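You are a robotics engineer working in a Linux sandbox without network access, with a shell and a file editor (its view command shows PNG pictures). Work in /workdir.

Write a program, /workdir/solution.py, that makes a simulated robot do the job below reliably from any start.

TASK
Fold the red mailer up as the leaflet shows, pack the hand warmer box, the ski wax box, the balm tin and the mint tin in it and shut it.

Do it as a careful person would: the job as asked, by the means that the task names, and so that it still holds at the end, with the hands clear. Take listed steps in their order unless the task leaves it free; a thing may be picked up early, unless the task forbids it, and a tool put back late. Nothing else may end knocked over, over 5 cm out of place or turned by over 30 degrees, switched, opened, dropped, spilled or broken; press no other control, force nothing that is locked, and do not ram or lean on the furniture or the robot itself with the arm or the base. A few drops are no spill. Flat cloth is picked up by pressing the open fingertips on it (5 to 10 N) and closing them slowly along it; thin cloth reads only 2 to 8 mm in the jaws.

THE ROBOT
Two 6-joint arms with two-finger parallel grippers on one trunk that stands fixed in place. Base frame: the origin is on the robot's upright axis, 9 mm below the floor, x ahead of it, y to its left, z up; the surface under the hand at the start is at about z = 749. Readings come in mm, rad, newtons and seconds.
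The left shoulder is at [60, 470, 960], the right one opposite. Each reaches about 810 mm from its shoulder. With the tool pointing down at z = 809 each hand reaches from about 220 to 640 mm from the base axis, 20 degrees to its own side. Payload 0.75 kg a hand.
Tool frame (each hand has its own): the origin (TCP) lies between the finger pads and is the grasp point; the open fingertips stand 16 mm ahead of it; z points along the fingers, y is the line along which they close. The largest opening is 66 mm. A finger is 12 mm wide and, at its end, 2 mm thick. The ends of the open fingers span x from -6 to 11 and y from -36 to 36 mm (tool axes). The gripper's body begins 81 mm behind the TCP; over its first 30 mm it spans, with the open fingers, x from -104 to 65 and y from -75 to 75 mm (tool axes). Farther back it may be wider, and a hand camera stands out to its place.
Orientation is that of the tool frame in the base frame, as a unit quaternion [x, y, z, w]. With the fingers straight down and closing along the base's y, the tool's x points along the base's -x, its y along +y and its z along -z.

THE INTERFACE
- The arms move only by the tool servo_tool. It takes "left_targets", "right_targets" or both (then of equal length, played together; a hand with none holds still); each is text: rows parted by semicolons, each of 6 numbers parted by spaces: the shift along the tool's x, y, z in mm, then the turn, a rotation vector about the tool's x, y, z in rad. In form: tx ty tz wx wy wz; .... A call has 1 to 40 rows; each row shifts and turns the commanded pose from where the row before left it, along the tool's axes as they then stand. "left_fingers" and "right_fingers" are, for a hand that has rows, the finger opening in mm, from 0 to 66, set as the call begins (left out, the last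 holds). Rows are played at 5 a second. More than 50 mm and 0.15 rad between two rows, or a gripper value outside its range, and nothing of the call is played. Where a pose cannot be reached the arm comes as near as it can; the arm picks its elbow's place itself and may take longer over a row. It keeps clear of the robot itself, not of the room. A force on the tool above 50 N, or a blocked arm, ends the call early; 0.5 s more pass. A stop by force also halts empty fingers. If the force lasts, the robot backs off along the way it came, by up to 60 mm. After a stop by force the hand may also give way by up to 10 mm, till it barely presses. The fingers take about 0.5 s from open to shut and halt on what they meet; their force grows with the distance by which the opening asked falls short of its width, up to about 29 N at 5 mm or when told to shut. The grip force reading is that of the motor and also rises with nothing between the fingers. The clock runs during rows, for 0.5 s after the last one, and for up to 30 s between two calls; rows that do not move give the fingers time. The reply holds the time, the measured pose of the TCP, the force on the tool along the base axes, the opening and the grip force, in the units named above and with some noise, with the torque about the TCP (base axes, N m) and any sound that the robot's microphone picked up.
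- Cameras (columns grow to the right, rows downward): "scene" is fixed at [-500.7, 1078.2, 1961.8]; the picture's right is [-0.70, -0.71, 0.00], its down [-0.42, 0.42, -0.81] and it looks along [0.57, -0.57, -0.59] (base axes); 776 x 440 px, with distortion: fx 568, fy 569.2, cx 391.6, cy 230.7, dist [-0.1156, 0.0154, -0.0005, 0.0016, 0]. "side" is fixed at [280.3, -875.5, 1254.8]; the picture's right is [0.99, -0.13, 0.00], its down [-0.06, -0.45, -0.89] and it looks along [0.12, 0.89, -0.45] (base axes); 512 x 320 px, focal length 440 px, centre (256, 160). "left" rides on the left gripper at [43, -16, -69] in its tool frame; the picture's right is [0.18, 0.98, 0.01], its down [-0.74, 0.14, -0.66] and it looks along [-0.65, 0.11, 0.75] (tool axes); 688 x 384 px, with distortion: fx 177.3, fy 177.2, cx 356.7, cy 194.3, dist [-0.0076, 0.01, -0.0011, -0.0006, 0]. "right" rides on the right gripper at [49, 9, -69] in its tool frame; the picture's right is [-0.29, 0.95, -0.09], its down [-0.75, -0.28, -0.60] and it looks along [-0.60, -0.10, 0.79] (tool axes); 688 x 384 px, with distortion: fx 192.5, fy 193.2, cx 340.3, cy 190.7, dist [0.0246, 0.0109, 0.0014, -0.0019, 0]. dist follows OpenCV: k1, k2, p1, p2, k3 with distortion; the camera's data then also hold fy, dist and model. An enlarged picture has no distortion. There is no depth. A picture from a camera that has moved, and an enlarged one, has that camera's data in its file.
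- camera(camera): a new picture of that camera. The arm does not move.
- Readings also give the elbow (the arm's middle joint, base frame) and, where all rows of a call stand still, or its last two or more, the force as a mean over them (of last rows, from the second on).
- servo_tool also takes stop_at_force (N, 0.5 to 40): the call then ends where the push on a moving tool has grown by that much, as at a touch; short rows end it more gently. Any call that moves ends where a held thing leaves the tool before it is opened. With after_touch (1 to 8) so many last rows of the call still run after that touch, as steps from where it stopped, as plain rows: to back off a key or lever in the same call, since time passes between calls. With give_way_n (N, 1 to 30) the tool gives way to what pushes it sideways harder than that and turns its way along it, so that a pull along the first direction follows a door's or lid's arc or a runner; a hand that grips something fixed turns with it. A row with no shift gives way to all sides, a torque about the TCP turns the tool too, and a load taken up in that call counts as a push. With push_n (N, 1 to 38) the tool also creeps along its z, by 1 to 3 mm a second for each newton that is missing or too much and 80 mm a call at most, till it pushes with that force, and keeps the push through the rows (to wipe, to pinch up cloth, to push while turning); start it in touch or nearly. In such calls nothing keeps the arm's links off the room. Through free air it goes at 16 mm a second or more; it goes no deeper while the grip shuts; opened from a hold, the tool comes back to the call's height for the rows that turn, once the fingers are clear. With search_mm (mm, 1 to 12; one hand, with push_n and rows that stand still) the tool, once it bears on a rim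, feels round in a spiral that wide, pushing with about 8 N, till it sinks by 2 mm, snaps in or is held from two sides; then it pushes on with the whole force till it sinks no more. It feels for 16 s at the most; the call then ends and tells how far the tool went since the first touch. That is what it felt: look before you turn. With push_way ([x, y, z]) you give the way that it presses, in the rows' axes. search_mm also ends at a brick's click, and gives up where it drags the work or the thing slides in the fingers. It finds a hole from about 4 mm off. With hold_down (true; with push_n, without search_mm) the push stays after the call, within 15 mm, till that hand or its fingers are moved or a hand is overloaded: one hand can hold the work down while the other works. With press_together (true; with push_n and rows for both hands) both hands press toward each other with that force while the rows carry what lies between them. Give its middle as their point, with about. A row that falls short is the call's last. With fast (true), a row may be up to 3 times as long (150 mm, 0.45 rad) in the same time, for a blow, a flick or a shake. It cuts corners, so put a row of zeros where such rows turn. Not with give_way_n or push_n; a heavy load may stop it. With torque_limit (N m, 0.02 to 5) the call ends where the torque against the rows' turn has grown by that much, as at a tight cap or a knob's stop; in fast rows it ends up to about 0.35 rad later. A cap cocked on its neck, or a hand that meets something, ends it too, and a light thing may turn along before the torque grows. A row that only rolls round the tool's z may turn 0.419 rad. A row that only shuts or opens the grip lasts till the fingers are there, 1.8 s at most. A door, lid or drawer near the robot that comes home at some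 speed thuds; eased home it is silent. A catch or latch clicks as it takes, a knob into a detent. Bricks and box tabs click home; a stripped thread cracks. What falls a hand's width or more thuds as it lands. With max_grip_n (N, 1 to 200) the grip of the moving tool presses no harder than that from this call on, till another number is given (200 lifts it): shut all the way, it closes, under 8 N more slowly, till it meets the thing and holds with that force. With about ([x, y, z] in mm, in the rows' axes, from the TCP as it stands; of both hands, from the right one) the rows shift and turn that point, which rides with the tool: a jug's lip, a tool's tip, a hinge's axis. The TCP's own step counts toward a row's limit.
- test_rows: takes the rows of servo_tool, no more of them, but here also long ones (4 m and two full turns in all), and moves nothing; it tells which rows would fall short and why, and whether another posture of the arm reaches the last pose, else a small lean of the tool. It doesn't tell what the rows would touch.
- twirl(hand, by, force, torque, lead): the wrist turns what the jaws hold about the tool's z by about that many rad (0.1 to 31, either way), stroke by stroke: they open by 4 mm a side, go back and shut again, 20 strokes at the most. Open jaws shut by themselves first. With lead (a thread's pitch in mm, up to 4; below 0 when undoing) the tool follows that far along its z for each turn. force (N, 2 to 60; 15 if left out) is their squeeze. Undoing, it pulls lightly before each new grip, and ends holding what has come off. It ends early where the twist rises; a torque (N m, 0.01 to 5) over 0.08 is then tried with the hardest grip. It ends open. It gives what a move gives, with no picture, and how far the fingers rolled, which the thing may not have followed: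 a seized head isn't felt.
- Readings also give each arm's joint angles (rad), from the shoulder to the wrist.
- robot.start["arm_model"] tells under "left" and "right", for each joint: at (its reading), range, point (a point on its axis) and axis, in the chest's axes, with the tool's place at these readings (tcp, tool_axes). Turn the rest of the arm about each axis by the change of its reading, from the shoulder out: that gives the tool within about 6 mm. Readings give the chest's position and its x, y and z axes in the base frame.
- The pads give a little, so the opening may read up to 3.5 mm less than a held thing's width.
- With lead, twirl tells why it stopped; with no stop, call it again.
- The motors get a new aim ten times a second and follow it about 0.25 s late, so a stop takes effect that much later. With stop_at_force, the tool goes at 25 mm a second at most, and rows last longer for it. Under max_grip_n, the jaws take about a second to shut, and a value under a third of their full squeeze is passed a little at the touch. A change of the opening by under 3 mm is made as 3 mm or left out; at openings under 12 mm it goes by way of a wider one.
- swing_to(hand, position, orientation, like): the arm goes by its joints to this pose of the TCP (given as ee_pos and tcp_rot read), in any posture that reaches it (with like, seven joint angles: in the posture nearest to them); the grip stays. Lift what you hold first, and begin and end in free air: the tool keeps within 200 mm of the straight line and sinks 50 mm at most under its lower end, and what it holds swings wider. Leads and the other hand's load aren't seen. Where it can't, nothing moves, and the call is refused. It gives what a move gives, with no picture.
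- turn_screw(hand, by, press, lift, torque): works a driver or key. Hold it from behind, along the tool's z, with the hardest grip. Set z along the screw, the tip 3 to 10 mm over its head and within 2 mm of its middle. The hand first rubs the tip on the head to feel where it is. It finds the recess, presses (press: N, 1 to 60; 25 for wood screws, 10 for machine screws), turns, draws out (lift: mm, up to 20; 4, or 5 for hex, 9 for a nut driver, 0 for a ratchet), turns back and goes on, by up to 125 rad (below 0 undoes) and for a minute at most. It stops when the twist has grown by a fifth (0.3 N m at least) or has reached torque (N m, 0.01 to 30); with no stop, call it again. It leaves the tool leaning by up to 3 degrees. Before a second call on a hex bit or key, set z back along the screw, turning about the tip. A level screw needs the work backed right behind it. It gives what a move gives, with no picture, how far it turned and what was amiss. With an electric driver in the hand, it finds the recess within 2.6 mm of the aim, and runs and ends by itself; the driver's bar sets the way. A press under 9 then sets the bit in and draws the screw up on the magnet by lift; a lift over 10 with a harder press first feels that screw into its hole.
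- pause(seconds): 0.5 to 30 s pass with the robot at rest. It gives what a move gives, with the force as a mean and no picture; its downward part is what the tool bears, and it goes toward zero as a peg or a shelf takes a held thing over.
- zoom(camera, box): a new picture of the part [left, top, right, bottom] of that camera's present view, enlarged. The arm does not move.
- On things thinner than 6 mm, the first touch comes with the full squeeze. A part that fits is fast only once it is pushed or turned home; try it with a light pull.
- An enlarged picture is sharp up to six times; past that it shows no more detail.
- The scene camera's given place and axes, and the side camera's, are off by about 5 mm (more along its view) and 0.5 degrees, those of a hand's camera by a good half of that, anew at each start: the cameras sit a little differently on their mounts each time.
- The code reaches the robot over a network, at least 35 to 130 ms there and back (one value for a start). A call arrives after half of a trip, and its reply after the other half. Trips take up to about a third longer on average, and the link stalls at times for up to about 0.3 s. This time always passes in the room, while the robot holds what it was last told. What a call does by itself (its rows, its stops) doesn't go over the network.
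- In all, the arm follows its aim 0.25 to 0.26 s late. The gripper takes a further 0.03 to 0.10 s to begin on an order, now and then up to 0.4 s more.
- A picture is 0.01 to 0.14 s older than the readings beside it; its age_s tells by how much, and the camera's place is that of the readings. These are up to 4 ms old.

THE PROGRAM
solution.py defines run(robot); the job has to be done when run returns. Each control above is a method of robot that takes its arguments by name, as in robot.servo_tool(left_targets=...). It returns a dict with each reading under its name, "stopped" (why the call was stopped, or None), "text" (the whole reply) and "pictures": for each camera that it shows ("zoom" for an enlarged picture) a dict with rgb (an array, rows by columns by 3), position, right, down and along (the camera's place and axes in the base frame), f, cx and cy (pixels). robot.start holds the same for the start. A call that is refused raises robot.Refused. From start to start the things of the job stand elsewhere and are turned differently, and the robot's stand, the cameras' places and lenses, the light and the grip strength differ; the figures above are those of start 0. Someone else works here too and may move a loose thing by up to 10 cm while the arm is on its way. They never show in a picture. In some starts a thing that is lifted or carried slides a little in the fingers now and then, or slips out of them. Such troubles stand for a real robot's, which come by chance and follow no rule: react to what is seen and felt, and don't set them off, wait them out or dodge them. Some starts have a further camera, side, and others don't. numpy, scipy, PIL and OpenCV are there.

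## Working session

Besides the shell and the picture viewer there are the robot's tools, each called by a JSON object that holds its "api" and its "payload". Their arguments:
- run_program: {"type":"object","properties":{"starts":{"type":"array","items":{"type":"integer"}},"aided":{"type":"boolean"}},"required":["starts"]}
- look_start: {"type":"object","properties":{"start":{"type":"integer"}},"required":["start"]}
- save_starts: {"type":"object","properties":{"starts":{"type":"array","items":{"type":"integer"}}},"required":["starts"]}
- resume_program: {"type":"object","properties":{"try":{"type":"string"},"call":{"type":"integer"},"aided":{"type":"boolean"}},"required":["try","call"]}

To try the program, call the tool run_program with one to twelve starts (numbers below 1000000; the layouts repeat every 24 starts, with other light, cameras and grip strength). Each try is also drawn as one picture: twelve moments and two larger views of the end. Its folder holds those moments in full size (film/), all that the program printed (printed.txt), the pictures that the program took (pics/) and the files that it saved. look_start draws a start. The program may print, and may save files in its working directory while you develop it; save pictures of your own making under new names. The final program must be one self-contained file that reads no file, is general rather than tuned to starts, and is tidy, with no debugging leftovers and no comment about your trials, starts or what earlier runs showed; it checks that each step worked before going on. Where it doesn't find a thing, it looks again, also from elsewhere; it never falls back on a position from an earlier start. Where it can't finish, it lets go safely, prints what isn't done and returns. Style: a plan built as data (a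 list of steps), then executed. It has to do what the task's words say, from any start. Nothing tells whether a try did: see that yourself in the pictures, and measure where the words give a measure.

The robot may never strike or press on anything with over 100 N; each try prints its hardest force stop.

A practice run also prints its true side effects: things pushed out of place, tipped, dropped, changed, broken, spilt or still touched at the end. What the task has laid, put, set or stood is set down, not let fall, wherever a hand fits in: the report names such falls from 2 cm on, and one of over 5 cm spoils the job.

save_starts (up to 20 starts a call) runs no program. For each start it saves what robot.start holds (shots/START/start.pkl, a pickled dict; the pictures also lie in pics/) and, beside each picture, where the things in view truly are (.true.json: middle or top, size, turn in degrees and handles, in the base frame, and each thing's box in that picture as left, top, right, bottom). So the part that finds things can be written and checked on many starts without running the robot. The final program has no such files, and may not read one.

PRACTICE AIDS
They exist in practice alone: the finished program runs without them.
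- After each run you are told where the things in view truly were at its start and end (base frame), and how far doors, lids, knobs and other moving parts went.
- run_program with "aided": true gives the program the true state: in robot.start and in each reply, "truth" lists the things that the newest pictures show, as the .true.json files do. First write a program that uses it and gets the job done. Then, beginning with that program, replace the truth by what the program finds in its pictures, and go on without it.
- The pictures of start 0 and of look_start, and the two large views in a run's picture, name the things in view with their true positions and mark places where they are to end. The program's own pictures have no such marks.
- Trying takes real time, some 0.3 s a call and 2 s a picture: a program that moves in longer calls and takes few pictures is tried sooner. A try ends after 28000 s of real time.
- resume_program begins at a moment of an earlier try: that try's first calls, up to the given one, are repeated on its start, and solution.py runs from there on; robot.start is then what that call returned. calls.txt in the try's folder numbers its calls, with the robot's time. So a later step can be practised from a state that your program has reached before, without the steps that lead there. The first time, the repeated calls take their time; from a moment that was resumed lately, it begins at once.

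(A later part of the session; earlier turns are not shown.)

{"api": "run_program", "payload": {"starts": [1,2,4,5,7,9,12,13,16,22], "aided": true}}

```text
start 1: the program ran to its end; ended at 1628 s after 936 calls; force stops 0; side effects: none; picture: runs/071_start1/film.png
truly, at the start (base frame, mm): red mailer middle [377.0, 11.0, 737.0], turned -33.0 degrees; hand warmer box middle [325.0, -325.0, 743.0], turned 150.0 degrees; red mailer inside top [380.0, 15.0, 738.0], turned -33.0 degrees; ski wax box middle [301.0, -211.0, 745.0], turned -179.0 degrees; balm tin middle [607.0, 218.0, 745.0], turned 56.0 degrees; mint tin middle [453.0, 403.0, 744.0], turned 85.0 degrees; red mailer left lid wing middle [378.0, 201.0, 737.0], turned to 0.0 degrees (shut 90.0, open 0.0); red mailer left back ear middle [326.0, 139.0, 737.0], turned to 0.0 degrees (shut 90.0, open 0.0); red mailer lid middle [464.0, 145.0, 737.0], turned to -0.0 degrees (shut 90.0, open 0.0); red mailer back wall middle [421.0, 79.0, 737.0], turned to -0.0 degrees (shut 90.0, open 0.0); red mailer tuck flap middle [505.0, 208.0, 737.0], turned to -0.0 degrees (shut 90.0, open 0.0); red mailer left outer wall middle [275.0, 78.0, 737.0], turned to -0.0 degrees (shut 90.0, open 0.0); red mailer left wall top middle [247.0, 96.0, 737.0], turned to -0.0 degrees (shut 90.0, open 0.0); red mailer left inner wall middle [221.0, 113.0, 737.0], turned to -0.0 degrees (shut 90.0, open 0.0); red mailer front wall middle [334.0, -56.0, 737.0], turned to 0.0 degrees (shut 90.0, open 0.0); red mailer right front ear middle [429.0, -116.0, 737.0], turned to -0.0 degrees (shut 90.0, open 0.0)
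truly, at the end (base frame, mm): red mailer middle [455.0, -36.0, 737.0], turned -109.0 degrees; hand warmer box middle [463.0, -9.0, 746.0], turned 161.0 degrees; red mailer inside top [459.0, -38.0, 738.0], turned -109.0 degrees; ski wax box middle [445.0, -67.0, 748.0], turned -19.0 degrees; balm tin middle [463.0, -9.0, 764.0], turned -137.0 degrees; mint tin middle [444.0, -68.0, 766.0], turned -19.0 degrees; red mailer right wall top middle [426.0, -122.0, 795.0], turned to 90.9 degrees (shut 90.0, open 0.0); red mailer right outer wall middle [425.0, -125.0, 766.0], turned to 89.5 degrees (shut 90.0, open 0.0); red mailer right back ear middle [453.0, -131.0, 764.0], turned to 89.5 degrees (shut 90.0, open 0.0); red mailer right front ear middle [398.0, -112.0, 765.0], turned to 89.4 degrees (shut 90.0, open 0.0); red mailer right inner wall middle [427.0, -118.0, 767.0], turned to 88.4 degrees (shut 90.0, open 0.0); red mailer right lid wing middle [430.0, -115.0, 771.0], turned to 88.9 degrees (shut 90.0, open 0.0); red mailer lid middle [455.0, -36.0, 793.0], turned to 91.4 degrees (shut 90.0, open 0.0); red mailer left front ear middle [456.0, 58.0, 765.0], turned to 89.4 degrees (shut 90.0, open 0.0); red mailer left wall top middle [484.0, 49.0, 795.0], turned to 94.5 degrees (shut 90.0, open 0.0)
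truly, parts that move: red mailer left lid wing turns from 90 (shut) to 0 (open) degrees: 0 at the start, 0 to 112.1 on the way, 88.9 at the end; red mailer left back ear turns from 90 (shut) to 0 (open) degrees: 0 at the start, -1.4 to 133.7 on the way, 89.5 at the end; red mailer lid turns from 90 (shut) to 0 (open) degrees: -0 at the start, -0.7 to 91.4 on the way, 91.4 at the end; red mailer back wall turns from 90 (shut) to 0 (open) degrees: -0 at the start, -0.1 to 135.9 on the way, 91.3 at the end; red mailer tuck flap turns from 90 (shut) to 0 (open) degrees: -0 at the start, -0.4 to 116.6 on the way, 88.2 at the end; red mailer left outer wall turns from 90 (shut) to 0 (open) degrees: -0 at the start, -0 to 90.4 on the way, 89.5 at the end; red mailer left wall top turns from 90 (shut) to 0 (open) degrees: -0 at the start, -0 to 99.7 on the way, 94.5 at the end; red mailer left inner wall turns from 90 (shut) to 0 (open) degrees: -0 at the start, -0 to 108.5 on the way, 84.8 at the end

start 2: the program ran to its end; ended at 1565 s after 912 calls; force stops 0; side effects: none; picture: runs/071_start2/film.png
truly, at the start (base frame, mm): red mailer middle [336.0, 29.0, 738.0], turned -96.0 degrees; hand warmer box middle [338.0, -277.0, 745.0], turned -47.0 degrees; red mailer inside top [340.0, 29.0, 739.0], turned -96.0 degrees; ski wax box middle [502.0, 321.0, 745.0], turned -63.0 degrees; balm tin middle [509.0, -220.0, 745.0], turned 18.0 degrees; mint tin middle [393.0, 279.0, 745.0], turned -179.0 degrees; red mailer left outer wall middle [348.0, 151.0, 738.0], turned to -0.0 degrees (shut 90.0, open 0.0); red mailer left back ear middle [426.0, 133.0, 738.0], turned to 0.0 degrees (shut 90.0, open 0.0); red mailer left wall top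 middle [352.0, 183.0, 738.0], turned to -0.0 degrees (shut 90.0, open 0.0); red mailer left inner wall middle [355.0, 214.0, 738.0], turned to -0.0 degrees (shut 90.0, open 0.0); red mailer left front ear middle [269.0, 149.0, 738.0], turned to -0.0 degrees (shut 90.0, open 0.0); red mailer left lid wing middle [505.0, 116.0, 738.0], turned to 0.0 degrees (shut 90.0, open 0.0); red mailer back wall middle [417.0, 21.0, 738.0], turned to -0.0 degrees (shut 90.0, open 0.0); red mailer lid middle [495.0, 13.0, 738.0], turned to -0.0 degrees (shut 90.0, open 0.0); red mailer front wall middle [257.0, 37.0, 738.0], turned to 0.0 degrees (shut 90.0, open 0.0); red mailer right wall top middle [321.0, -125.0, 738.0], turned to -0.0 degrees (shut 90.0, open 0.0)
truly, at the end (base frame, mm): red mailer middle [461.0, -33.0, 738.0], turned -105.0 degrees; hand warmer box middle [471.0, -5.0, 748.0], turned 165.0 degrees; red mailer inside top [465.0, -34.0, 739.0], turned -105.0 degrees; ski wax box middle [458.0, -68.0, 748.0], turned 166.0 degrees; balm tin middle [470.0, -5.0, 765.0], turned 39.0 degrees; mint tin middle [455.0, -63.0, 766.0], turned 165.0 degrees; red mailer right wall top middle [437.0, -120.0, 796.0], turned to 88.5 degrees (shut 90.0, open 0.0); red mailer right outer wall middle [437.0, -123.0, 767.0], turned to 89.5 degrees (shut 90.0, open 0.0); red mailer right front ear middle [409.0, -112.0, 766.0], turned to 89.4 degrees (shut 90.0, open 0.0); red mailer right inner wall middle [438.0, -116.0, 768.0], turned to 90.8 degrees (shut 90.0, open 0.0); red mailer right lid wing middle [441.0, -113.0, 772.0], turned to 88.9 degrees (shut 90.0, open 0.0); red mailer right back ear middle [465.0, -127.0, 765.0], turned to 89.4 degrees (shut 90.0, open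 0.0); leaflet middle [727.0, 443.0, 869.0], turned -88.0 degrees; red mailer left front ear middle [456.0, 62.0, 766.0], turned to 89.4 degrees (shut 90.0, open 0.0); red mailer left wall top middle [484.0, 54.0, 795.0], turned to 94.8 degrees (shut 90.0, open 0.0)
truly, parts that move: red mailer left outer wall turns from 90 (shut) to 0 (open) degrees: -0 at the start, -0.7 to 90.4 on the way, 89.5 at the end; red mailer left back ear turns from 90 (shut) to 0 (open) degrees: 0 at the start, -1.4 to 131.1 on the way, 89.5 at the end; red mailer left wall top turns from 90 (shut) to 0 (open) degrees: -0 at the start, -0 to 99.6 on the way, 94.8 at the end; red mailer left inner wall turns from 90 (shut) to 0 (open) degrees: -0 at the start, -0 to 110.7 on the way, 84.5 at the end; red mailer left front ear turns from 90 (shut) to 0 (open) degrees: -0 at the start, -21.2 to 151.4 on the way, 89.4 at the end; red mailer left lid wing turns from 90 (shut) to 0 (open) degrees: 0 at the start, 0 to 111.2 on the way, 88.9 at the end; red mailer back wall turns from 90 (shut) to 0 (open) degrees: -0 at the start, -0.1 to 135.9 on the way, 91.2 at the end; red mailer lid turns from 90 (shut) to 0 (open) degrees: -0 at the start, -1.8 to 91.5 on the way, 91.5 at the end

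start 4: the program ran to its end; ended at 345 s after 224 calls; force stops 0; side effects: post warmers is still touched; picture: runs/071_start4/film.png
truly, at the start (base frame, mm): red mailer middle [387.0, 106.0, 747.0], turned 119.0 degrees; hand warmer box middle [634.0, -131.0, 755.0], turned -110.0 degrees; red mailer inside top [384.0, 104.0, 749.0], turned 119.0 degrees; ski wax box middle [343.0, 356.0, 755.0], turned 176.0 degrees; balm tin middle [284.0, -449.0, 755.0], turned 132.0 degrees; mint tin middle [498.0, 334.0, 754.0], turned -134.0 degrees; red mailer right outer wall middle [327.0, 213.0, 747.0], turned to -0.0 degrees (shut 90.0, open 0.0); red mailer right front ear middle [401.0, 243.0, 747.0], turned to -0.0 degrees (shut 90.0, open 0.0); red mailer right wall top middle [311.0, 241.0, 747.0], turned to -0.0 degrees (shut 90.0, open 0.0); red mailer front wall middle [457.0, 146.0, 747.0], turned to 0.0 degrees (shut 90.0, open 0.0); red mailer right back ear middle [263.0, 166.0, 747.0], turned to 0.0 degrees (shut 90.0, open 0.0); red mailer right inner wall middle [296.0, 269.0, 747.0], turned to 0.0 degrees (shut 90.0, open 0.0); red mailer back wall middle [317.0, 67.0, 747.0], turned to -0.0 degrees (shut 90.0, open 0.0); red mailer right lid wing middle [197.0, 118.0, 747.0], turned to 0.0 degrees (shut 90.0, open 0.0); red mailer left front ear middle [511.0, 47.0, 747.0], turned to -0.0 degrees (shut 90.0, open 0.0); red mailer lid middle [248.0, 28.0, 747.0], turned to -0.0 degrees (shut 90.0, open 0.0)
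truly, at the end (base frame, mm): red mailer middle [387.0, 106.0, 747.0], turned 119.0 degrees; hand warmer box middle [633.0, -128.0, 755.0], turned -110.0 degrees; red mailer inside top [384.0, 104.0, 749.0], turned 119.0 degrees; ski wax box middle [400.0, 413.0, 755.0], turned -180.0 degrees; balm tin middle [284.0, -449.0, 755.0], turned 132.0 degrees; mint tin middle [496.0, 413.0, 754.0], turned -179.0 degrees; red mailer left inner wall middle [478.0, -56.0, 747.0], turned to -0.0 degrees (shut 90.0, open 0.0); red mailer left wall top middle [463.0, -29.0, 747.0], turned to -0.0 degrees (shut 90.0, open 0.0); red mailer left front ear middle [511.0, 47.0, 747.0], turned to -0.0 degrees (shut 90.0, open 0.0); red mailer left outer wall middle [447.0, 0.0, 747.0], turned to -0.0 degrees (shut 90.0, open 0.0); red mailer left back ear middle [373.0, -30.0, 747.0], turned to 0.0 degrees (shut 90.0, open 0.0); red mailer right inner wall middle [296.0, 269.0, 747.0], turned to 0.0 degrees (shut 90.0, open 0.0); red mailer right wall top middle [311.0, 241.0, 747.0], turned to -0.0 degrees (shut 90.0, open 0.0); red mailer right front ear middle [401.0, 243.0, 747.0], turned to -0.0 degrees (shut 90.0, open 0.0); red mailer right outer wall middle [327.0, 213.0, 747.0], turned to -0.0 degrees (shut 90.0, open 0.0); red mailer front wall middle [457.0, 146.0, 747.0], turned to 0.0 degrees (shut 90.0, open 0.0)
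truly, parts that move: red mailer right outer wall turns from 90 (shut) to 0 (open) degrees: -0 at the start, -0 to -0 on the way, -0 at the end; red mailer right front ear turns from 90 (shut) to 0 (open) degrees: -0 at the start, -0 to -0 on the way, -0 at the end; red mailer right wall top turns from 90 (shut) to 0 (open) degrees: -0 at the start, -0 to -0 on the way, -0 at the end; red mailer front wall turns from 90 (shut) to 0 (open) degrees: 0 at the start, 0 to 0 on the way, 0 at the end; red mailer right back ear turns from 90 (shut) to 0 (open) degrees: 0 at the start, 0 to 0 on the way, 0 at the end; red mailer right inner wall turns from 90 (shut) to 0 (open) degrees: 0 at the start, 0 to 0 on the way, 0 at the end; red mailer back wall turns from 90 (shut) to 0 (open) degrees: -0 at the start, -0 to -0 on the way, -0 at the end; red mailer right lid wing turns from 90 (shut) to 0 (open) degrees: 0 at the start, 0 to 0 on the way, 0 at the end

start 5: the program ran to its end; ended at 273 s after 190 calls; force stops 0; side effects: none; picture: runs/071_start5/film.png
truly, at the start (base frame, mm): red mailer middle [324.0, 19.0, 746.0], turned -79.0 degrees; hand warmer box middle [589.0, -208.0, 752.0], turned -122.0 degrees; red mailer inside top [328.0, 20.0, 747.0], turned -79.0 degrees; ski wax box middle [378.0, 308.0, 753.0], turned -149.0 degrees; balm tin middle [228.0, 253.0, 753.0], turned 87.0 degrees; mint tin middle [310.0, -273.0, 752.0], turned 116.0 degrees; red mailer right wall top middle [353.0, -133.0, 746.0], turned to -0.0 degrees (shut 90.0, open 0.0); red mailer right outer wall middle [347.0, -101.0, 746.0], turned to -0.0 degrees (shut 90.0, open 0.0); red mailer right inner wall middle [359.0, -164.0, 746.0], turned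 to -0.0 degrees (shut 90.0, open 0.0); red mailer right front ear middle [267.0, -106.0, 746.0], turned to -0.0 degrees (shut 90.0, open 0.0); red mailer right back ear middle [423.0, -76.0, 746.0], turned to 0.0 degrees (shut 90.0, open 0.0); red mailer front wall middle [245.0, 4.0, 746.0], turned to 0.0 degrees (shut 90.0, open 0.0); red mailer left wall top middle [295.0, 171.0, 746.0], turned to -0.0 degrees (shut 90.0, open 0.0); red mailer left outer wall middle [301.0, 140.0, 746.0], turned to -0.0 degrees (shut 90.0, open 0.0); red mailer left inner wall middle [289.0, 202.0, 746.0], turned to -0.0 degrees (shut 90.0, open 0.0); red mailer left back ear middle [381.0, 144.0, 746.0], turned to 0.0 degrees (shut 90.0, open 0.0)
truly, at the end (base frame, mm): red mailer middle [324.0, 19.0, 746.0], turned -79.0 degrees; hand warmer box middle [589.0, -208.0, 752.0], turned -122.0 degrees; red mailer inside top [328.0, 20.0, 747.0], turned -79.0 degrees; ski wax box middle [402.0, 407.0, 753.0], turned 180.0 degrees; balm tin middle [228.0, 253.0, 753.0], turned 87.0 degrees; mint tin middle [397.0, -414.0, 752.0], turned 180.0 degrees; red mailer left inner wall middle [289.0, 202.0, 746.0], turned to -0.0 degrees (shut 90.0, open 0.0); red mailer left wall top middle [295.0, 171.0, 746.0], turned to -0.0 degrees (shut 90.0, open 0.0); red mailer left outer wall middle [301.0, 140.0, 746.0], turned to -0.0 degrees (shut 90.0, open 0.0); red mailer left front ear middle [225.0, 115.0, 746.0], turned to -0.0 degrees (shut 90.0, open 0.0); red mailer left back ear middle [381.0, 144.0, 746.0], turned to 0.0 degrees (shut 90.0, open 0.0); red mailer front wall middle [245.0, 4.0, 746.0], turned to 0.0 degrees (shut 90.0, open 0.0); red mailer left lid wing middle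 [462.0, 150.0, 746.0], turned to 0.0 degrees (shut 90.0, open 0.0); red mailer back wall middle [403.0, 34.0, 746.0], turned to -0.0 degrees (shut 90.0, open 0.0); red mailer lid middle [481.0, 49.0, 746.0], turned to -0.0 degrees (shut 90.0, open 0.0); red mailer right inner wall middle [359.0, -164.0, 746.0], turned to -0.0 degrees (shut 90.0, open 0.0)
truly, parts that move: red mailer right wall top turns from 90 (shut) to 0 (open) degrees: -0 at the start, -0 to -0 on the way, -0 at the end; red mailer right outer wall turns from 90 (shut) to 0 (open) degrees: -0 at the start, -0 to -0 on the way, -0 at the end; red mailer right inner wall turns from 90 (shut) to 0 (open) degrees: -0 at the start, -0 to -0 on the way, -0 at the end; red mailer right front ear turns from 90 (shut) to 0 (open) degrees: -0 at the start, -0 to -0 on the way, -0 at the end; red mailer right back ear turns from 90 (shut) to 0 (open) degrees: 0 at the start, 0 to 0 on the way, 0 at the end; red mailer front wall turns from 90 (shut) to 0 (open) degrees: 0 at the start, 0 to 0 on the way, 0 at the end; red mailer left wall top turns from 90 (shut) to 0 (open) degrees: -0 at the start, -0 to -0 on the way, -0 at the end; red mailer left outer wall turns from 90 (shut) to 0 (open) degrees: -0 at the start, -0 to -0 on the way, -0 at the end

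start 7: the program ran to its end; ended at 1074 s after 600 calls; force stops 0; side effects: none; picture: runs/071_start7/film.png
truly, at the start (base frame, mm): red mailer middle [319.0, 85.0, 749.0], turned -114.0 degrees; hand warmer box middle [288.0, -291.0, 756.0], turned -52.0 degrees; red mailer inside top [322.0, 83.0, 751.0], turned -114.0 degrees; ski wax box middle [380.0, 382.0, 757.0], turned 139.0 degrees; balm tin middle [539.0, -160.0, 756.0], turned -42.0 degrees; mint tin middle [587.0, 201.0, 756.0], turned 124.0 degrees; red mailer left wall top middle [383.0, 226.0, 749.0], turned to -0.0 degrees (shut 90.0, open 0.0); red mailer left front ear middle [293.0, 220.0, 749.0], turned to -0.0 degrees (shut 90.0, open 0.0); red mailer left inner wall middle [396.0, 255.0, 749.0], turned to -0.0 degrees (shut 90.0, open 0.0); red mailer left outer wall middle [369.0, 197.0, 749.0], turned to -0.0 degrees (shut 90.0, open 0.0); red mailer left back ear middle [437.0, 155.0, 749.0], turned to 0.0 degrees (shut 90.0, open 0.0); red mailer front wall middle [246.0, 118.0, 749.0], turned to 0.0 degrees (shut 90.0, open 0.0); red mailer right wall top middle [255.0, -56.0, 749.0], turned to -0.0 degrees (shut 90.0, open 0.0); red mailer right outer wall middle [268.0, -27.0, 749.0], turned to -0.0 degrees (shut 90.0, open 0.0); red mailer right inner wall middle [242.0, -85.0, 749.0], turned to -0.0 degrees (shut 90.0, open 0.0); red mailer right back ear middle [344.0, -50.0, 749.0], turned to 0.0 degrees (shut 90.0, open 0.0)
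truly, at the end (base frame, mm): red mailer middle [375.0, -12.0, 749.0], turned -109.0 degrees; hand warmer box middle [402.0, -413.0, 756.0], turned -180.0 degrees; red mailer inside top [379.0, -13.0, 751.0], turned -109.0 degrees; ski wax box middle [380.0, 382.0, 757.0], turned 139.0 degrees; balm tin middle [300.0, -411.0, 756.0], turned 138.0 degrees; mint tin middle [480.0, 412.0, 756.0], turned 179.0 degrees; red mailer tuck flap middle [405.0, -22.0, 931.0], turned to 1.4 degrees (shut 90.0, open 0.0); red mailer lid middle [416.0, -26.0, 857.0], turned to 7.4 degrees (shut 90.0, open 0.0); red mailer right lid wing middle [381.0, -123.0, 857.0], turned to 1.0 degrees (shut 90.0, open 0.0); red mailer right wall top middle [345.0, -97.0, 807.0], turned to 92.4 degrees (shut 90.0, open 0.0); red mailer front wall middle [326.0, 6.0, 778.0], turned to 88.5 degrees (shut 90.0, open 0.0); red mailer left lid wing middle [450.0, 71.0, 857.0], turned to 1.2 degrees (shut 90.0, open 0.0); red mailer right inner wall middle [347.0, -93.0, 779.0], turned to 86.9 degrees (shut 90.0, open 0.0); red mailer right outer wall middle [344.0, -100.0, 779.0], turned to 89.5 degrees (shut 90.0, open 0.0); red mailer left front ear middle [378.0, 84.0, 777.0], turned to 86.3 degrees (shut 90.0, open 0.0); red mailer right back ear middle [372.0, -106.0, 776.0], turned to 89.4 degrees (shut 90.0, open 0.0)
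truly, parts that move: red mailer left wall top turns from 90 (shut) to 0 (open) degrees: -0 at the start, -0 to 7 on the way, 1 at the end; red mailer left front ear turns from 90 (shut) to 0 (open) degrees: -0 at the start, -23 to 146.1 on the way, 86.3 at the end; red mailer left inner wall turns from 90 (shut) to 0 (open) degrees: -0 at the start, -0 to 120.6 on the way, 65.1 at the end; red mailer left outer wall turns from 90 (shut) to 0 (open) degrees: -0 at the start, -2.2 to 2.3 on the way, 0.4 at the end; red mailer left back ear turns from 90 (shut) to 0 (open) degrees: 0 at the start, -1.3 to 134.5 on the way, 78.3 at the end; red mailer front wall turns from 90 (shut) to 0 (open) degrees: 0 at the start, -0.1 to 145.8 on the way, 88.5 at the end; red mailer right wall top turns from 90 (shut) to 0 (open) degrees: -0 at the start, -0 to 98.1 on the way, 92.4 at the end; red mailer right outer wall turns from 90 (shut) to 0 (open) degrees: -0 at the start, -0 to 90.4 on the way, 89.5 at the end

start 9: the program ran to its end; ended at 346 s after 224 calls; force stops 0; side effects: post mints is still touched; picture: runs/071_start9/film.png
truly, at the start (base frame, mm): red mailer middle [499.0, -24.0, 733.0], turned 81.0 degrees; hand warmer box middle [447.0, -326.0, 740.0], turned 77.0 degrees; red mailer inside top [495.0, -23.0, 735.0], turned 81.0 degrees; ski wax box middle [258.0, 153.0, 740.0], turned 45.0 degrees; balm tin middle [313.0, -269.0, 741.0], turned -78.0 degrees; mint tin middle [420.0, 214.0, 740.0], turned 170.0 degrees; red mailer left back ear middle [403.0, -122.0, 733.0], turned to 0.0 degrees (shut 90.0, open 0.0); red mailer left inner wall middle [469.0, -208.0, 733.0], turned to -0.0 degrees (shut 90.0, open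 0.0); red mailer left wall top middle [474.0, -177.0, 733.0], turned to -0.0 degrees (shut 90.0, open 0.0); red mailer left lid wing middle [325.0, -100.0, 733.0], turned to 0.0 degrees (shut 90.0, open 0.0); red mailer left outer wall middle [479.0, -145.0, 733.0], turned to -0.0 degrees (shut 90.0, open 0.0); red mailer tuck flap middle [267.0, 13.0, 733.0], turned to -0.0 degrees (shut 90.0, open 0.0); red mailer right lid wing middle [357.0, 103.0, 733.0], turned to 0.0 degrees (shut 90.0, open 0.0); red mailer lid middle [341.0, 1.0, 733.0], turned to -0.0 degrees (shut 90.0, open 0.0); red mailer right back ear middle [438.0, 100.0, 733.0], turned to 0.0 degrees (shut 90.0, open 0.0); red mailer back wall middle [419.0, -11.0, 733.0], turned to -0.0 degrees (shut 90.0, open 0.0)
truly, at the end (base frame, mm): red mailer middle [499.0, -24.0, 733.0], turned 81.0 degrees; hand warmer box middle [364.0, -415.0, 740.0], turned 0.0 degrees; red mailer inside top [495.0, -23.0, 735.0], turned 81.0 degrees; ski wax box middle [258.0, 153.0, 740.0], turned 45.0 degrees; balm tin middle [504.0, -415.0, 741.0], turned -87.0 degrees; mint tin middle [412.0, 217.0, 740.0], turned 170.0 degrees; red mailer right back ear middle [438.0, 100.0, 733.0], turned to 0.0 degrees (shut 90.0, open 0.0); red mailer right lid wing middle [357.0, 103.0, 733.0], turned to 0.0 degrees (shut 90.0, open 0.0); red mailer right inner wall middle [528.0, 160.0, 733.0], turned to -0.0 degrees (shut 90.0, open 0.0); red mailer right wall top middle [523.0, 129.0, 733.0], turned to -0.0 degrees (shut 90.0, open 0.0); red mailer right outer wall middle [518.0, 97.0, 733.0], turned to -0.0 degrees (shut 90.0, open 0.0); red mailer lid middle [341.0, 1.0, 733.0], turned to -0.0 degrees (shut 90.0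, open 0.0); red mailer back wall middle [419.0, -11.0, 733.0], turned to -0.0 degrees (shut 90.0, open 0.0); red mailer right front ear middle [594.0, 75.0, 733.0], turned to -0.0 degrees (shut 90.0, open 0.0); red mailer tuck flap middle [267.0, 13.0, 733.0], turned to -0.0 degrees (shut 90.0, open 0.0); red mailer front wall middle [578.0, -36.0, 733.0], turned to 0.0 degrees (shut 90.0, open 0.0)
truly, parts that move: red mailer left back ear turns from 90 (shut) to 0 (open) degrees: 0 at the start, 0 to 0 on the way, 0 at the end; red mailer left inner wall turns from 90 (shut) to 0 (open) degrees: -0 at the start, -0 to -0 on the way, -0 at the end; red mailer left wall top turns from 90 (shut) to 0 (open) degrees: -0 at the start, -0 to -0 on the way, -0 at the end; red mailer left lid wing turns from 90 (shut) to 0 (open) degrees: 0 at the start, 0 to 0 on the way, 0 at the end; red mailer left outer wall turns from 90 (shut) to 0 (open) degrees: -0 at the start, -0 to -0 on the way, -0 at the end; red mailer tuck flap turns from 90 (shut) to 0 (open) degrees: -0 at the start, -0 to -0 on the way, -0 at the end; red mailer right lid wing turns from 90 (shut) to 0 (open) degrees: 0 at the start, 0 to 0 on the way, 0 at the end; red mailer lid turns from 90 (shut) to 0 (open) degrees: -0 at the start, -0 to -0 on the way, -0 at the end

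start 12: the program ran to its end; ended at 321 s after 196 calls; force stops 0; side effects: post wax is still touched; picture: runs/071_start12/film.png
truly, at the start (base frame, mm): red mailer middle [401.0, -147.0, 750.0], turned -100.0 degrees; hand warmer box middle [398.0, -443.0, 756.0], turned -63.0 degrees; red mailer inside top [405.0, -148.0, 751.0], turned -100.0 degrees; ski wax box middle [585.0, 220.0, 757.0], turned -52.0 degrees; balm tin middle [539.0, 124.0, 757.0], turned -98.0 degrees; mint tin middle [489.0, -369.0, 756.0], turned 67.0 degrees; red mailer left front ear middle [344.0, -23.0, 750.0], turned to -0.0 degrees (shut 90.0, open 0.0); red mailer left wall top middle [430.0, 5.0, 750.0], turned to -0.0 degrees (shut 90.0, open 0.0); red mailer left inner wall middle [435.0, 36.0, 750.0], turned to -0.0 degrees (shut 90.0, open 0.0); red mailer left outer wall middle [424.0, -27.0, 750.0], turned to -0.0 degrees (shut 90.0, open 0.0); red mailer right front ear middle [303.0, -244.0, 750.0], turned to -0.0 degrees (shut 90.0, open 0.0); red mailer right outer wall middle [379.0, -268.0, 750.0], turned to -0.0 degrees (shut 90.0, open 0.0); red mailer front wall middle [323.0, -133.0, 750.0], turned to 0.0 degrees (shut 90.0, open 0.0); red mailer right wall top middle [373.0, -300.0, 750.0], turned to -0.0 degrees (shut 90.0, open 0.0); red mailer right inner wall middle [368.0, -331.0, 750.0], turned to -0.0 degrees (shut 90.0, open 0.0); red mailer right back ear middle [459.0, -272.0, 750.0], turned to 0.0 degrees (shut 90.0, open 0.0)
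truly, at the end (base frame, mm): red mailer middle [401.0, -147.0, 750.0], turned -100.0 degrees; hand warmer box middle [398.0, -443.0, 756.0], turned -63.0 degrees; red mailer inside top [405.0, -148.0, 751.0], turned -100.0 degrees; ski wax box middle [585.0, 220.0, 757.0], turned -53.0 degrees; balm tin middle [539.0, 124.0, 757.0], turned -98.0 degrees; mint tin middle [489.0, -369.0, 756.0], turned 67.0 degrees; red mailer left inner wall middle [435.0, 36.0, 750.0], turned to -0.0 degrees (shut 90.0, open 0.0); red mailer right inner wall middle [368.0, -331.0, 750.0], turned to -0.0 degrees (shut 90.0, open 0.0); red mailer left wall top middle [430.0, 5.0, 750.0], turned to -0.0 degrees (shut 90.0, open 0.0); leaflet middle [818.0, 101.0, 881.0], turned -88.0 degrees; red mailer right wall top middle [373.0, -300.0, 750.0], turned to -0.0 degrees (shut 90.0, open 0.0); red mailer left back ear middle [500.0, -51.0, 750.0], turned to 0.0 degrees (shut 90.0, open 0.0); red mailer right outer wall middle [379.0, -268.0, 750.0], turned to -0.0 degrees (shut 90.0, open 0.0); red mailer left outer wall middle [424.0, -27.0, 750.0], turned to -0.0 degrees (shut 90.0, open 0.0); red mailer right front ear middle [303.0, -244.0, 750.0], turned to -0.0 degrees (shut 90.0, open 0.0); red mailer left lid wing middle [577.0, -75.0, 750.0], turned to 0.0 degrees (shut 90.0, open 0.0)
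truly, parts that move: red mailer left front ear turns from 90 (shut) to 0 (open) degrees: -0 at the start, -0 to -0 on the way, -0 at the end; red mailer left wall top turns from 90 (shut) to 0 (open) degrees: -0 at the start, -0 to -0 on the way, -0 at the end; red mailer left inner wall turns from 90 (shut) to 0 (open) degrees: -0 at the start, -0 to -0 on the way, -0 at the end; red mailer left outer wall turns from 90 (shut) to 0 (open) degrees: -0 at the start, -0 to -0 on the way, -0 at the end; red mailer right front ear turns from 90 (shut) to 0 (open) degrees: -0 at the start, -0 to -0 on the way, -0 at the end; red mailer right outer wall turns from 90 (shut) to 0 (open) degrees: -0 at the start, -0 to -0 on the way, -0 at the end; red mailer front wall turns from 90 (shut) to 0 (open) degrees: 0 at the start, 0 to 0 on the way, 0 at the end; red mailer right wall top turns from 90 (shut) to 0 (open) degrees: -0 at the start, -0 to -0 on the way, -0 at the end

start 13: the program ran to its end; ended at 294 s after 205 calls; force stops 0; side effects: none; picture: runs/071_start13/film.png
truly, at the start (base frame, mm): red mailer middle [399.0, 8.0, 745.0], turned 43.0 degrees; hand warmer box middle [297.0, -314.0, 752.0], turned 112.0 degrees; red mailer inside top [396.0, 11.0, 747.0], turned 43.0 degrees; ski wax box middle [517.0, -161.0, 753.0], turned 125.0 degrees; balm tin middle [326.0, 296.0, 753.0], turned -17.0 degrees; mint tin middle [264.0, 383.0, 753.0], turned -67.0 degrees; red mailer lid middle [290.0, 125.0, 745.0], turned to -0.0 degrees (shut 90.0, open 0.0); red mailer right lid wing middle [365.0, 195.0, 745.0], turned to 0.0 degrees (shut 90.0, open 0.0); red mailer back wall middle [344.0, 67.0, 745.0], turned to -0.0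 degrees (shut 90.0, open 0.0); red mailer tuck flap middle [238.0, 179.0, 745.0], turned to -0.0 degrees (shut 90.0, open 0.0); red mailer right back ear middle [427.0, 143.0, 745.0], turned to 0.0 degrees (shut 90.0, open 0.0); red mailer left lid wing middle [214.0, 54.0, 745.0], turned to 0.0 degrees (shut 90.0, open 0.0); red mailer left back ear middle [263.0, -11.0, 745.0], turned to 0.0 degrees (shut 90.0, open 0.0); red mailer right outer wall middle [488.0, 92.0, 745.0], turned to -0.0 degrees (shut 90.0, open 0.0); red mailer left front ear middle [371.0, -126.0, 745.0], turned to -0.0 degrees (shut 90.0, open 0.0); red mailer left wall top middle [286.0, -98.0, 745.0], turned to -0.0 degrees (shut 90.0, open 0.0)
truly, at the end (base frame, mm): red mailer middle [399.0, 8.0, 745.0], turned 43.0 degrees; hand warmer box middle [403.0, -413.0, 752.0], turned -180.0 degrees; red mailer inside top [396.0, 11.0, 747.0], turned 43.0 degrees; ski wax box middle [517.0, -161.0, 753.0], turned 125.0 degrees; balm tin middle [325.0, 296.0, 753.0], turned -15.0 degrees; mint tin middle [264.0, 383.0, 753.0], turned -67.0 degrees; red mailer right lid wing middle [365.0, 195.0, 745.0], turned to 0.0 degrees (shut 90.0, open 0.0); red mailer tuck flap middle [238.0, 179.0, 745.0], turned to -0.0 degrees (shut 90.0, open 0.0); red mailer lid middle [290.0, 125.0, 745.0], turned to -0.0 degrees (shut 90.0, open 0.0); red mailer right back ear middle [427.0, 143.0, 745.0], turned to 0.0 degrees (shut 90.0, open 0.0); red mailer back wall middle [344.0, 67.0, 745.0], turned to -0.0 degrees (shut 90.0, open 0.0); red mailer right wall top middle [512.0, 114.0, 745.0], turned to -0.0 degrees (shut 90.0, open 0.0); red mailer right outer wall middle [488.0, 92.0, 745.0], turned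 to -0.0 degrees (shut 90.0, open 0.0); red mailer right inner wall middle [535.0, 136.0, 745.0], turned to -0.0 degrees (shut 90.0, open 0.0); red mailer left lid wing middle [214.0, 54.0, 745.0], turned to 0.0 degrees (shut 90.0, open 0.0); leaflet middle [609.0, 425.0, 876.0], turned -60.0 degrees
truly, parts that move: red mailer lid turns from 90 (shut) to 0 (open) degrees: -0 at the start, -0 to -0 on the way, -0 at the end; red mailer right lid wing turns from 90 (shut) to 0 (open) degrees: 0 at the start, 0 to 0 on the way, 0 at the end; red mailer back wall turns from 90 (shut) to 0 (open) degrees: -0 at the start, -0 to -0 on the way, -0 at the end; red mailer tuck flap turns from 90 (shut) to 0 (open) degrees: -0 at the start, -0 to -0 on the way, -0 at the end; red mailer right back ear turns from 90 (shut) to 0 (open) degrees: 0 at the start, 0 to 0 on the way, 0 at the end; red mailer left lid wing turns from 90 (shut) to 0 (open) degrees: 0 at the start, 0 to 0 on the way, 0 at the end; red mailer left back ear turns from 90 (shut) to 0 (open) degrees: 0 at the start, 0 to 0 on the way, 0 at the end; red mailer right outer wall turns from 90 (shut) to 0 (open) degrees: -0 at the start, -0 to -0 on the way, -0 at the end

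start 16: the program ran to its end; ended at 1864 s after 1088 calls; force stops 0; side effects: none; picture: runs/071_start16/film.png
truly, at the start (base frame, mm): red mailer middle [315.0, -32.0, 733.0], turned -66.0 degrees; hand warmer box middle [335.0, 385.0, 740.0], turned -29.0 degrees; red mailer inside top [319.0, -31.0, 735.0], turned -66.0 degrees; ski wax box middle [444.0, -364.0, 741.0], turned -51.0 degrees; balm tin middle [597.0, -126.0, 740.0], turned -103.0 degrees; mint tin middle [362.0, 194.0, 740.0], turned 164.0 degrees; red mailer right outer wall middle [365.0, -144.0, 733.0], turned to -0.0 degrees (shut 90.0, open 0.0); red mailer right front ear middle [289.0, -167.0, 733.0], turned to -0.0 degrees (shut 90.0, open 0.0); red mailer right wall top middle [379.0, -173.0, 733.0], turned to -0.0 degrees (shut 90.0, open 0.0); red mailer right back ear middle [433.0, -102.0, 733.0], turned to 0.0 degrees (shut 90.0, open 0.0); red mailer front wall middle [242.0, -65.0, 733.0], turned to 0.0 degrees (shut 90.0, open 0.0); red mailer right inner wall middle [392.0, -202.0, 733.0], turned to -0.0 degrees (shut 90.0, open 0.0); red mailer back wall middle [389.0, 1.0, 733.0], turned to -0.0 degrees (shut 90.0, open 0.0); red mailer right lid wing middle [503.0, -61.0, 733.0], turned to 0.0 degrees (shut 90.0, open 0.0); red mailer lid middle [461.0, 33.0, 733.0], turned to -0.0 degrees (shut 90.0, open 0.0); red mailer left outer wall middle [265.0, 80.0, 733.0], turned to -0.0 degrees (shut 90.0, open 0.0)
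truly, at the end (base frame, mm): red mailer middle [472.0, -57.0, 733.0], turned -101.0 degrees; hand warmer box middle [478.0, -28.0, 743.0], turned 170.0 degrees; red mailer inside top [476.0, -58.0, 735.0], turned -101.0 degrees; ski wax box middle [468.0, -88.0, 744.0], turned 169.0 degrees; balm tin middle [476.0, -29.0, 761.0], turned -62.0 degrees; mint tin middle [468.0, -90.0, 762.0], turned 170.0 degrees; leaflet middle [636.0, 346.0, 864.0], turned -102.0 degrees; red mailer right wall top middle [454.0, -146.0, 791.0], turned to 92.1 degrees (shut 90.0, open 0.0); red mailer right front ear middle [425.0, -140.0, 761.0], turned to 89.4 degrees (shut 90.0, open 0.0); red mailer right outer wall middle [454.0, -149.0, 762.0], turned to 89.5 degrees (shut 90.0, open 0.0); red mailer right inner wall middle [455.0, -142.0, 763.0], turned to 87.2 degrees (shut 90.0, open 0.0); red mailer right lid wing middle [457.0, -138.0, 768.0], turned to 88.9 degrees (shut 90.0, open 0.0); red mailer right back ear middle [482.0, -151.0, 760.0], turned to 89.5 degrees (shut 90.0, open 0.0); red mailer lid middle [472.0, -57.0, 789.0], turned to 91.4 degrees (shut 90.0, open 0.0); red mailer front wall middle [421.0, -47.0, 762.0], turned to 89.1 degrees (shut 90.0, open 0.0); red mailer tuck flap middle [424.0, -48.0, 761.0], turned to 88.2 degrees (shut 90.0, open 0.0)
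truly, parts that move: red mailer right outer wall turns from 90 (shut) to 0 (open) degrees: -0 at the start, -0.5 to 90.5 on the way, 89.5 at the end; red mailer right front ear turns from 90 (shut) to 0 (open) degrees: -0 at the start, -23.4 to 145.6 on the way, 89.4 at the end; red mailer right wall top turns from 90 (shut) to 0 (open) degrees: -0 at the start, -0 to 103 on the way, 92.1 at the end; red mailer right back ear turns from 90 (shut) to 0 (open) degrees: 0 at the start, -0.7 to 134.1 on the way, 89.5 at the end; red mailer front wall turns from 90 (shut) to 0 (open) degrees: 0 at the start, -0.3 to 146 on the way, 89.1 at the end; red mailer right inner wall turns from 90 (shut) to 0 (open) degrees: -0 at the start, -0 to 110.4 on the way, 87.2 at the end; red mailer back wall turns from 90 (shut) to 0 (open) degrees: -0 at the start, -0 to 136.2 on the way, 91.3 at the end; red mailer right lid wing turns from 90 (shut) to 0 (open) degrees: 0 at the start, 0 to 111.2 on the way, 88.9 at the end

start 22: the program ran to its end; ended at 1467 s after 847 calls; force stops 0; side effects: none; picture: runs/071_start22/film.png
truly, at the start (base frame, mm): red mailer middle [445.0, -32.0, 749.0], turned 108.0 degrees; hand warmer box middle [353.0, 248.0, 756.0], turned -103.0 degrees; red mailer inside top [441.0, -33.0, 751.0], turned 108.0 degrees; ski wax box middle [617.0, -139.0, 757.0], turned 48.0 degrees; balm tin middle [431.0, 345.0, 757.0], turned 101.0 degrees; mint tin middle [356.0, -359.0, 756.0], turned -155.0 degrees; red mailer left back ear middle [404.0, -164.0, 749.0], turned to 0.0 degrees (shut 90.0, open 0.0); red mailer left lid wing middle [325.0, -180.0, 749.0], turned to 0.0 degrees (shut 90.0, open 0.0); red mailer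 left outer wall middle [483.0, -149.0, 749.0], turned to -0.0 degrees (shut 90.0, open 0.0); red mailer left wall top middle [493.0, -179.0, 749.0], turned to -0.0 degrees (shut 90.0, open 0.0); red mailer back wall middle [368.0, -57.0, 749.0], turned to -0.0 degrees (shut 90.0, open 0.0); red mailer left inner wall middle [502.0, -209.0, 749.0], turned to -0.0 degrees (shut 90.0, open 0.0); red mailer lid middle [293.0, -82.0, 749.0], turned to -0.0 degrees (shut 90.0, open 0.0); red mailer right back ear middle [335.0, 50.0, 749.0], turned to 0.0 degrees (shut 90.0, open 0.0); red mailer right wall top middle [397.0, 115.0, 749.0], turned to -0.0 degrees (shut 90.0, open 0.0); red mailer right inner wall middle [387.0, 145.0, 749.0], turned to -0.0 degrees (shut 90.0, open 0.0)
truly, at the end (base frame, mm): red mailer middle [398.0, -14.0, 749.0], turned -98.0 degrees; hand warmer box middle [404.0, 12.0, 759.0], turned -8.0 degrees; red mailer inside top [402.0, -15.0, 751.0], turned -98.0 degrees; ski wax box middle [396.0, -48.0, 760.0], turned 173.0 degrees; balm tin middle [405.0, 12.0, 777.0], turned -59.0 degrees; mint tin middle [419.0, -467.0, 756.0], turned -134.0 degrees; red mailer right lid wing middle [436.0, -124.0, 858.0], turned to 1.3 degrees (shut 90.0, open 0.0); red mailer right back ear middle [415.0, -108.0, 777.0], turned to 89.4 degrees (shut 90.0, open 0.0); red mailer right outer wall middle [386.0, -107.0, 779.0], turned to 89.5 degrees (shut 90.0, open 0.0); red mailer right wall top middle [386.0, -104.0, 807.0], turned to 92.2 degrees (shut 90.0, open 0.0); red mailer right inner wall middle [387.0, -100.0, 779.0], turned to 87.1 degrees (shut 90.0, open 0.0); red mailer right front ear middle [357.0, -100.0, 777.0], turned to 89.4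 degrees (shut 90.0, open 0.0); red mailer left lid wing middle [465.0, 81.0, 858.0], turned to 1.2 degrees (shut 90.0, open 0.0); red mailer back wall middle [450.0, -21.0, 778.0], turned to 89.4 degrees (shut 90.0, open 0.0); red mailer lid middle [451.0, -22.0, 857.0], turned to -0.5 degrees (shut 90.0, open 0.0); red mailer left wall top middle [411.0, 75.0, 807.0], turned to 91.3 degrees (shut 90.0, open 0.0)
truly, parts that move: red mailer left back ear turns from 90 (shut) to 0 (open) degrees: 0 at the start, -1.3 to 134.6 on the way, 89.4 at the end; red mailer left lid wing turns from 90 (shut) to 0 (open) degrees: 0 at the start, 0 to 1.3 on the way, 1.2 at the end; red mailer left outer wall turns from 90 (shut) to 0 (open) degrees: -0 at the start, -0 to 90.4 on the way, 89.5 at the end; red mailer left wall top turns from 90 (shut) to 0 (open) degrees: -0 at the start, -0 to 102.7 on the way, 91.3 at the end; red mailer back wall turns from 90 (shut) to 0 (open) degrees: -0 at the start, -0.2 to 135.9 on the way, 89.4 at the end; red mailer left inner wall turns from 90 (shut) to 0 (open) degrees: -0 at the start, -0 to 108.3 on the way, 88 at the end; red mailer lid turns from 90 (shut) to 0 (open) degrees: -0 at the start, -0.7 to 1.1 on the way, -0.5 at the end; red mailer right back ear turns from 90 (shut) to 0 (open) degrees: 0 at the start, -1.2 to 131.2 on the way, 89.4 at the end
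```

```bash
cd /workdir; for s in 1 2 16 4 5 9 12 13 22 7; do echo "== $s"; grep "^## W\|^ mis" runs/071_start$s/log.txt | sed 's/While trying to [^:]*: //; s/hand warmer box/HW/; s/ski wax box/WAX/; s/ tin//; s/\.[0-9]*//g; s/  */ /g; s/\[ /[/g; s/ \]/]/g; s/^ mis //; s/-0/0/g' | cut -c1-60 | tr '\n' ';'; echo; done
```

```text
== 1
v35 HW [0 -1] [0 0 7] 0;v36 HW [-3 -5] [-1 0 3] 1;v38 WAX [0 0] [0 0 9] 0;v39 WAX [-1 0] [-1 0 10] 1;v41 balm [-1 0] [-1 0 9] 0;v42 balm [1 1] [0 2 8] 0;## the left arm was stopped: stopped (right hand): the held ;v102 HW [0 0] [0 -1 7] 0;v103 HW [1 1] [0 0 6] 0;v107 WAX [0 0] [0 0 9] 0;v108 WAX [1 2] [0 1 6] 1;v112 balm [0 1] [0 -1 9] 0;v113 balm [-1 2] [-1 2 9] 1;v117 mint [0 -1] [-1 0 8] 0;## a move was cut short: stopped in row 10 (left hand): the ;v123 mint [0 0] [0 -1 8] 0;v124 mint [0 1] [0 2 7] 1;
== 2
v35 WAX [0 0] [0 2 8] 0;v36 WAX [-1 0] [-2 -3 11] 1;v38 mint [0 0] [1 1 8] 0;v39 mint [0 2] [0 -1 11] 1;v41 HW [0 2] [2 -1 8] 0;v42 HW [-2 -4] [-1 3 8] 0;v44 balm [1 0] [3 0 8] 0;v45 balm [1 -2] [2 4 9] 0;## the left arm cannot swing there: it found no way there; n;v104 HW [1 -1] [1 -6 8] 0;v105 HW [0 -2] [0 0 8] 1;v109 WAX [0 0] [0 2 8] 0;v110 WAX [-3 -1] [-2 -2 8] 0;v114 balm [0 0] [-6 0 8] 0;v115 balm [1 -2] [0 0 7] 1;v119 mint [0 0] [0 2 8] 0;v120 mint [1 1] [0 0 9] 0;v122 mint [1 0] [1 2 8] 0;v123 mint [-1 -1] [-1 -2 8] 0;
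== 16
v35 WAX [0 0] [1 0 9] 0;v36 WAX [0 1] [0 1 11] 0;v38 mint [0 1] [0 0 8] 0;v39 mint [0 -4] [-1 0 8] 0;v41 balm [0 0] [0 0 8] 0;v42 balm [0 0] [0 0 10] 0;## the right arm was stopped: stopped (right hand): the held;v110 HW [0 0] [1 -1 8] 0;v111 HW [0 1] [0 0 9] 1;v115 WAX [1 0] [1 -1 9] 0;v116 WAX [0 2] [0 2 10] 0;v120 balm [0 0] [0 -1 8] 0;v121 balm [1 0] [0 0 8] 0;v128 mint [0 -1] [0 -1 8] 0;v129 mint [-2 -1] [0 -1 6] 1;## the left arm has no clear way;
== 4
v35 WAX [-1 0] [-1 1 9] 0;v36 WAX [1 -3] [0 -3 8] 0;v38 mint [0 2] [2 1 8] 0;v39 mint [1 0] [0 -1 10] 0;v41 HW [1 6] [0 -3 9] 0;v42 HW False [1 5 10] 0;## the HW is not under the hand;v46 HW [1 5] [0 -4 9] 0;v47 HW False [0 6 9] 0;## the HW is not under the hand;v51 HW [1 6] [0 -3 9] 0;v52 HW False [0 5 10] 0;## the HW is not under the hand;
== 5
v35 WAX [-1 1] [-2 0 8] 0;v36 WAX [0 -2] [0 1 10] 0;v38 mint [0 0] [0 0 7] 0;v39 mint [0 0] [1 -1 8] 0;v41 balm False [1 0 8] 0;## the balm is not under the hand;v45 balm False [1 0 8] 0;## the balm is not under the hand;v49 balm False [1 0 8] 0;## the balm is not under the hand;
== 9
v35 HW [0 1] [2 0 8] 0;v36 HW [-1 0] [-1 -2 10] 0;v38 balm [-1 0] [0 2 9] 0;v39 balm [-1 1] [-1 -1 9] 0;v41 mint [-1 1] [1 0 8] 0;v42 mint False [-3 -1 9] 0;## the mint is not under the hand;v46 mint [-1 2] [1 1 8] 0;v47 mint False [0 -1 8] 0;## the mint is not under the hand;v51 mint [-1 1] [1 1 8] 0;v52 mint False [-1 0 9] 0;## the mint is not under the hand;
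== 12
v35 WAX [0 -6] [1 -3 8] 0;v36 WAX False [0 4 8] 1;## the WAX is not under the hand;v40 WAX [-1 -4] [1 -3 8] 0;v41 WAX False [0 3 7] 0;## the WAX is not under the hand;v45 WAX [-1 -5] [1 -3 8] 0;v46 WAX False [1 4 8] 0;## the WAX is not under the hand;
== 13
v37 HW [0 0] [0 0 8] 0;v38 HW [0 -1] [0 0 8] 0;v40 balm [-1 0] [-3 0 9] 0;v41 balm False [-1 -2 8] 0;## the balm is not under the hand;v45 balm [-1 0] [-2 1 9] 0;v46 balm False [-3 -4 8] 0;## the balm is not under the hand;v50 balm False [1 2 9] 0;## the balm is not under the hand;
== 22
v35 balm [1 1] [1 1 9] 0;## the fingers missed the balm;v39 balm [-1 0] [-3 0 9] 0;v40 balm [1 0] [1 -1 11] 1;v42 HW [0 0] [1 1 8] 0;v43 HW [-1 -3] [0 -2 9] 0;v45 WAX [0 1] [0 0 9] 0;v46 WAX [-1 0] [0 2 12] 1;v111 HW [0 -1] [0 0 8] 0;## a move was cut short: stopped in row 7 (left hand): the h;v115 HW [0 1] [-1 1 8] 0;v116 HW [-1 0] [0 -1 9] 0;v131 WAX [0 1] [0 0 9] 0;v132 WAX [-1 0] [0 0 9] 0;v136 balm [1 0] [1 0 9] 0;v137 balm [0 0] [0 0 10] 1;v141 mint [0 -1] [0 -1 8] 0;## a move was cut short: stopped in row 7 (right hand): the ;
== 7
v35 HW False [55 44 8] 0;## the HW is not under the hand;v41 HW [-1 -1] [-2 1 8] 0;v42 HW [-1 -3] [1 -3 8] 0;v44 mint [-1 1] [0 -1 8] 0;v45 mint [1 1] [1 2 10] 0;v47 balm [0 0] [-1 2 8] 0;v48 balm [-1 0] [0 -3 10] 0;## the fingers missed the side strip;## the mailer has no place where the arms have room;
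```

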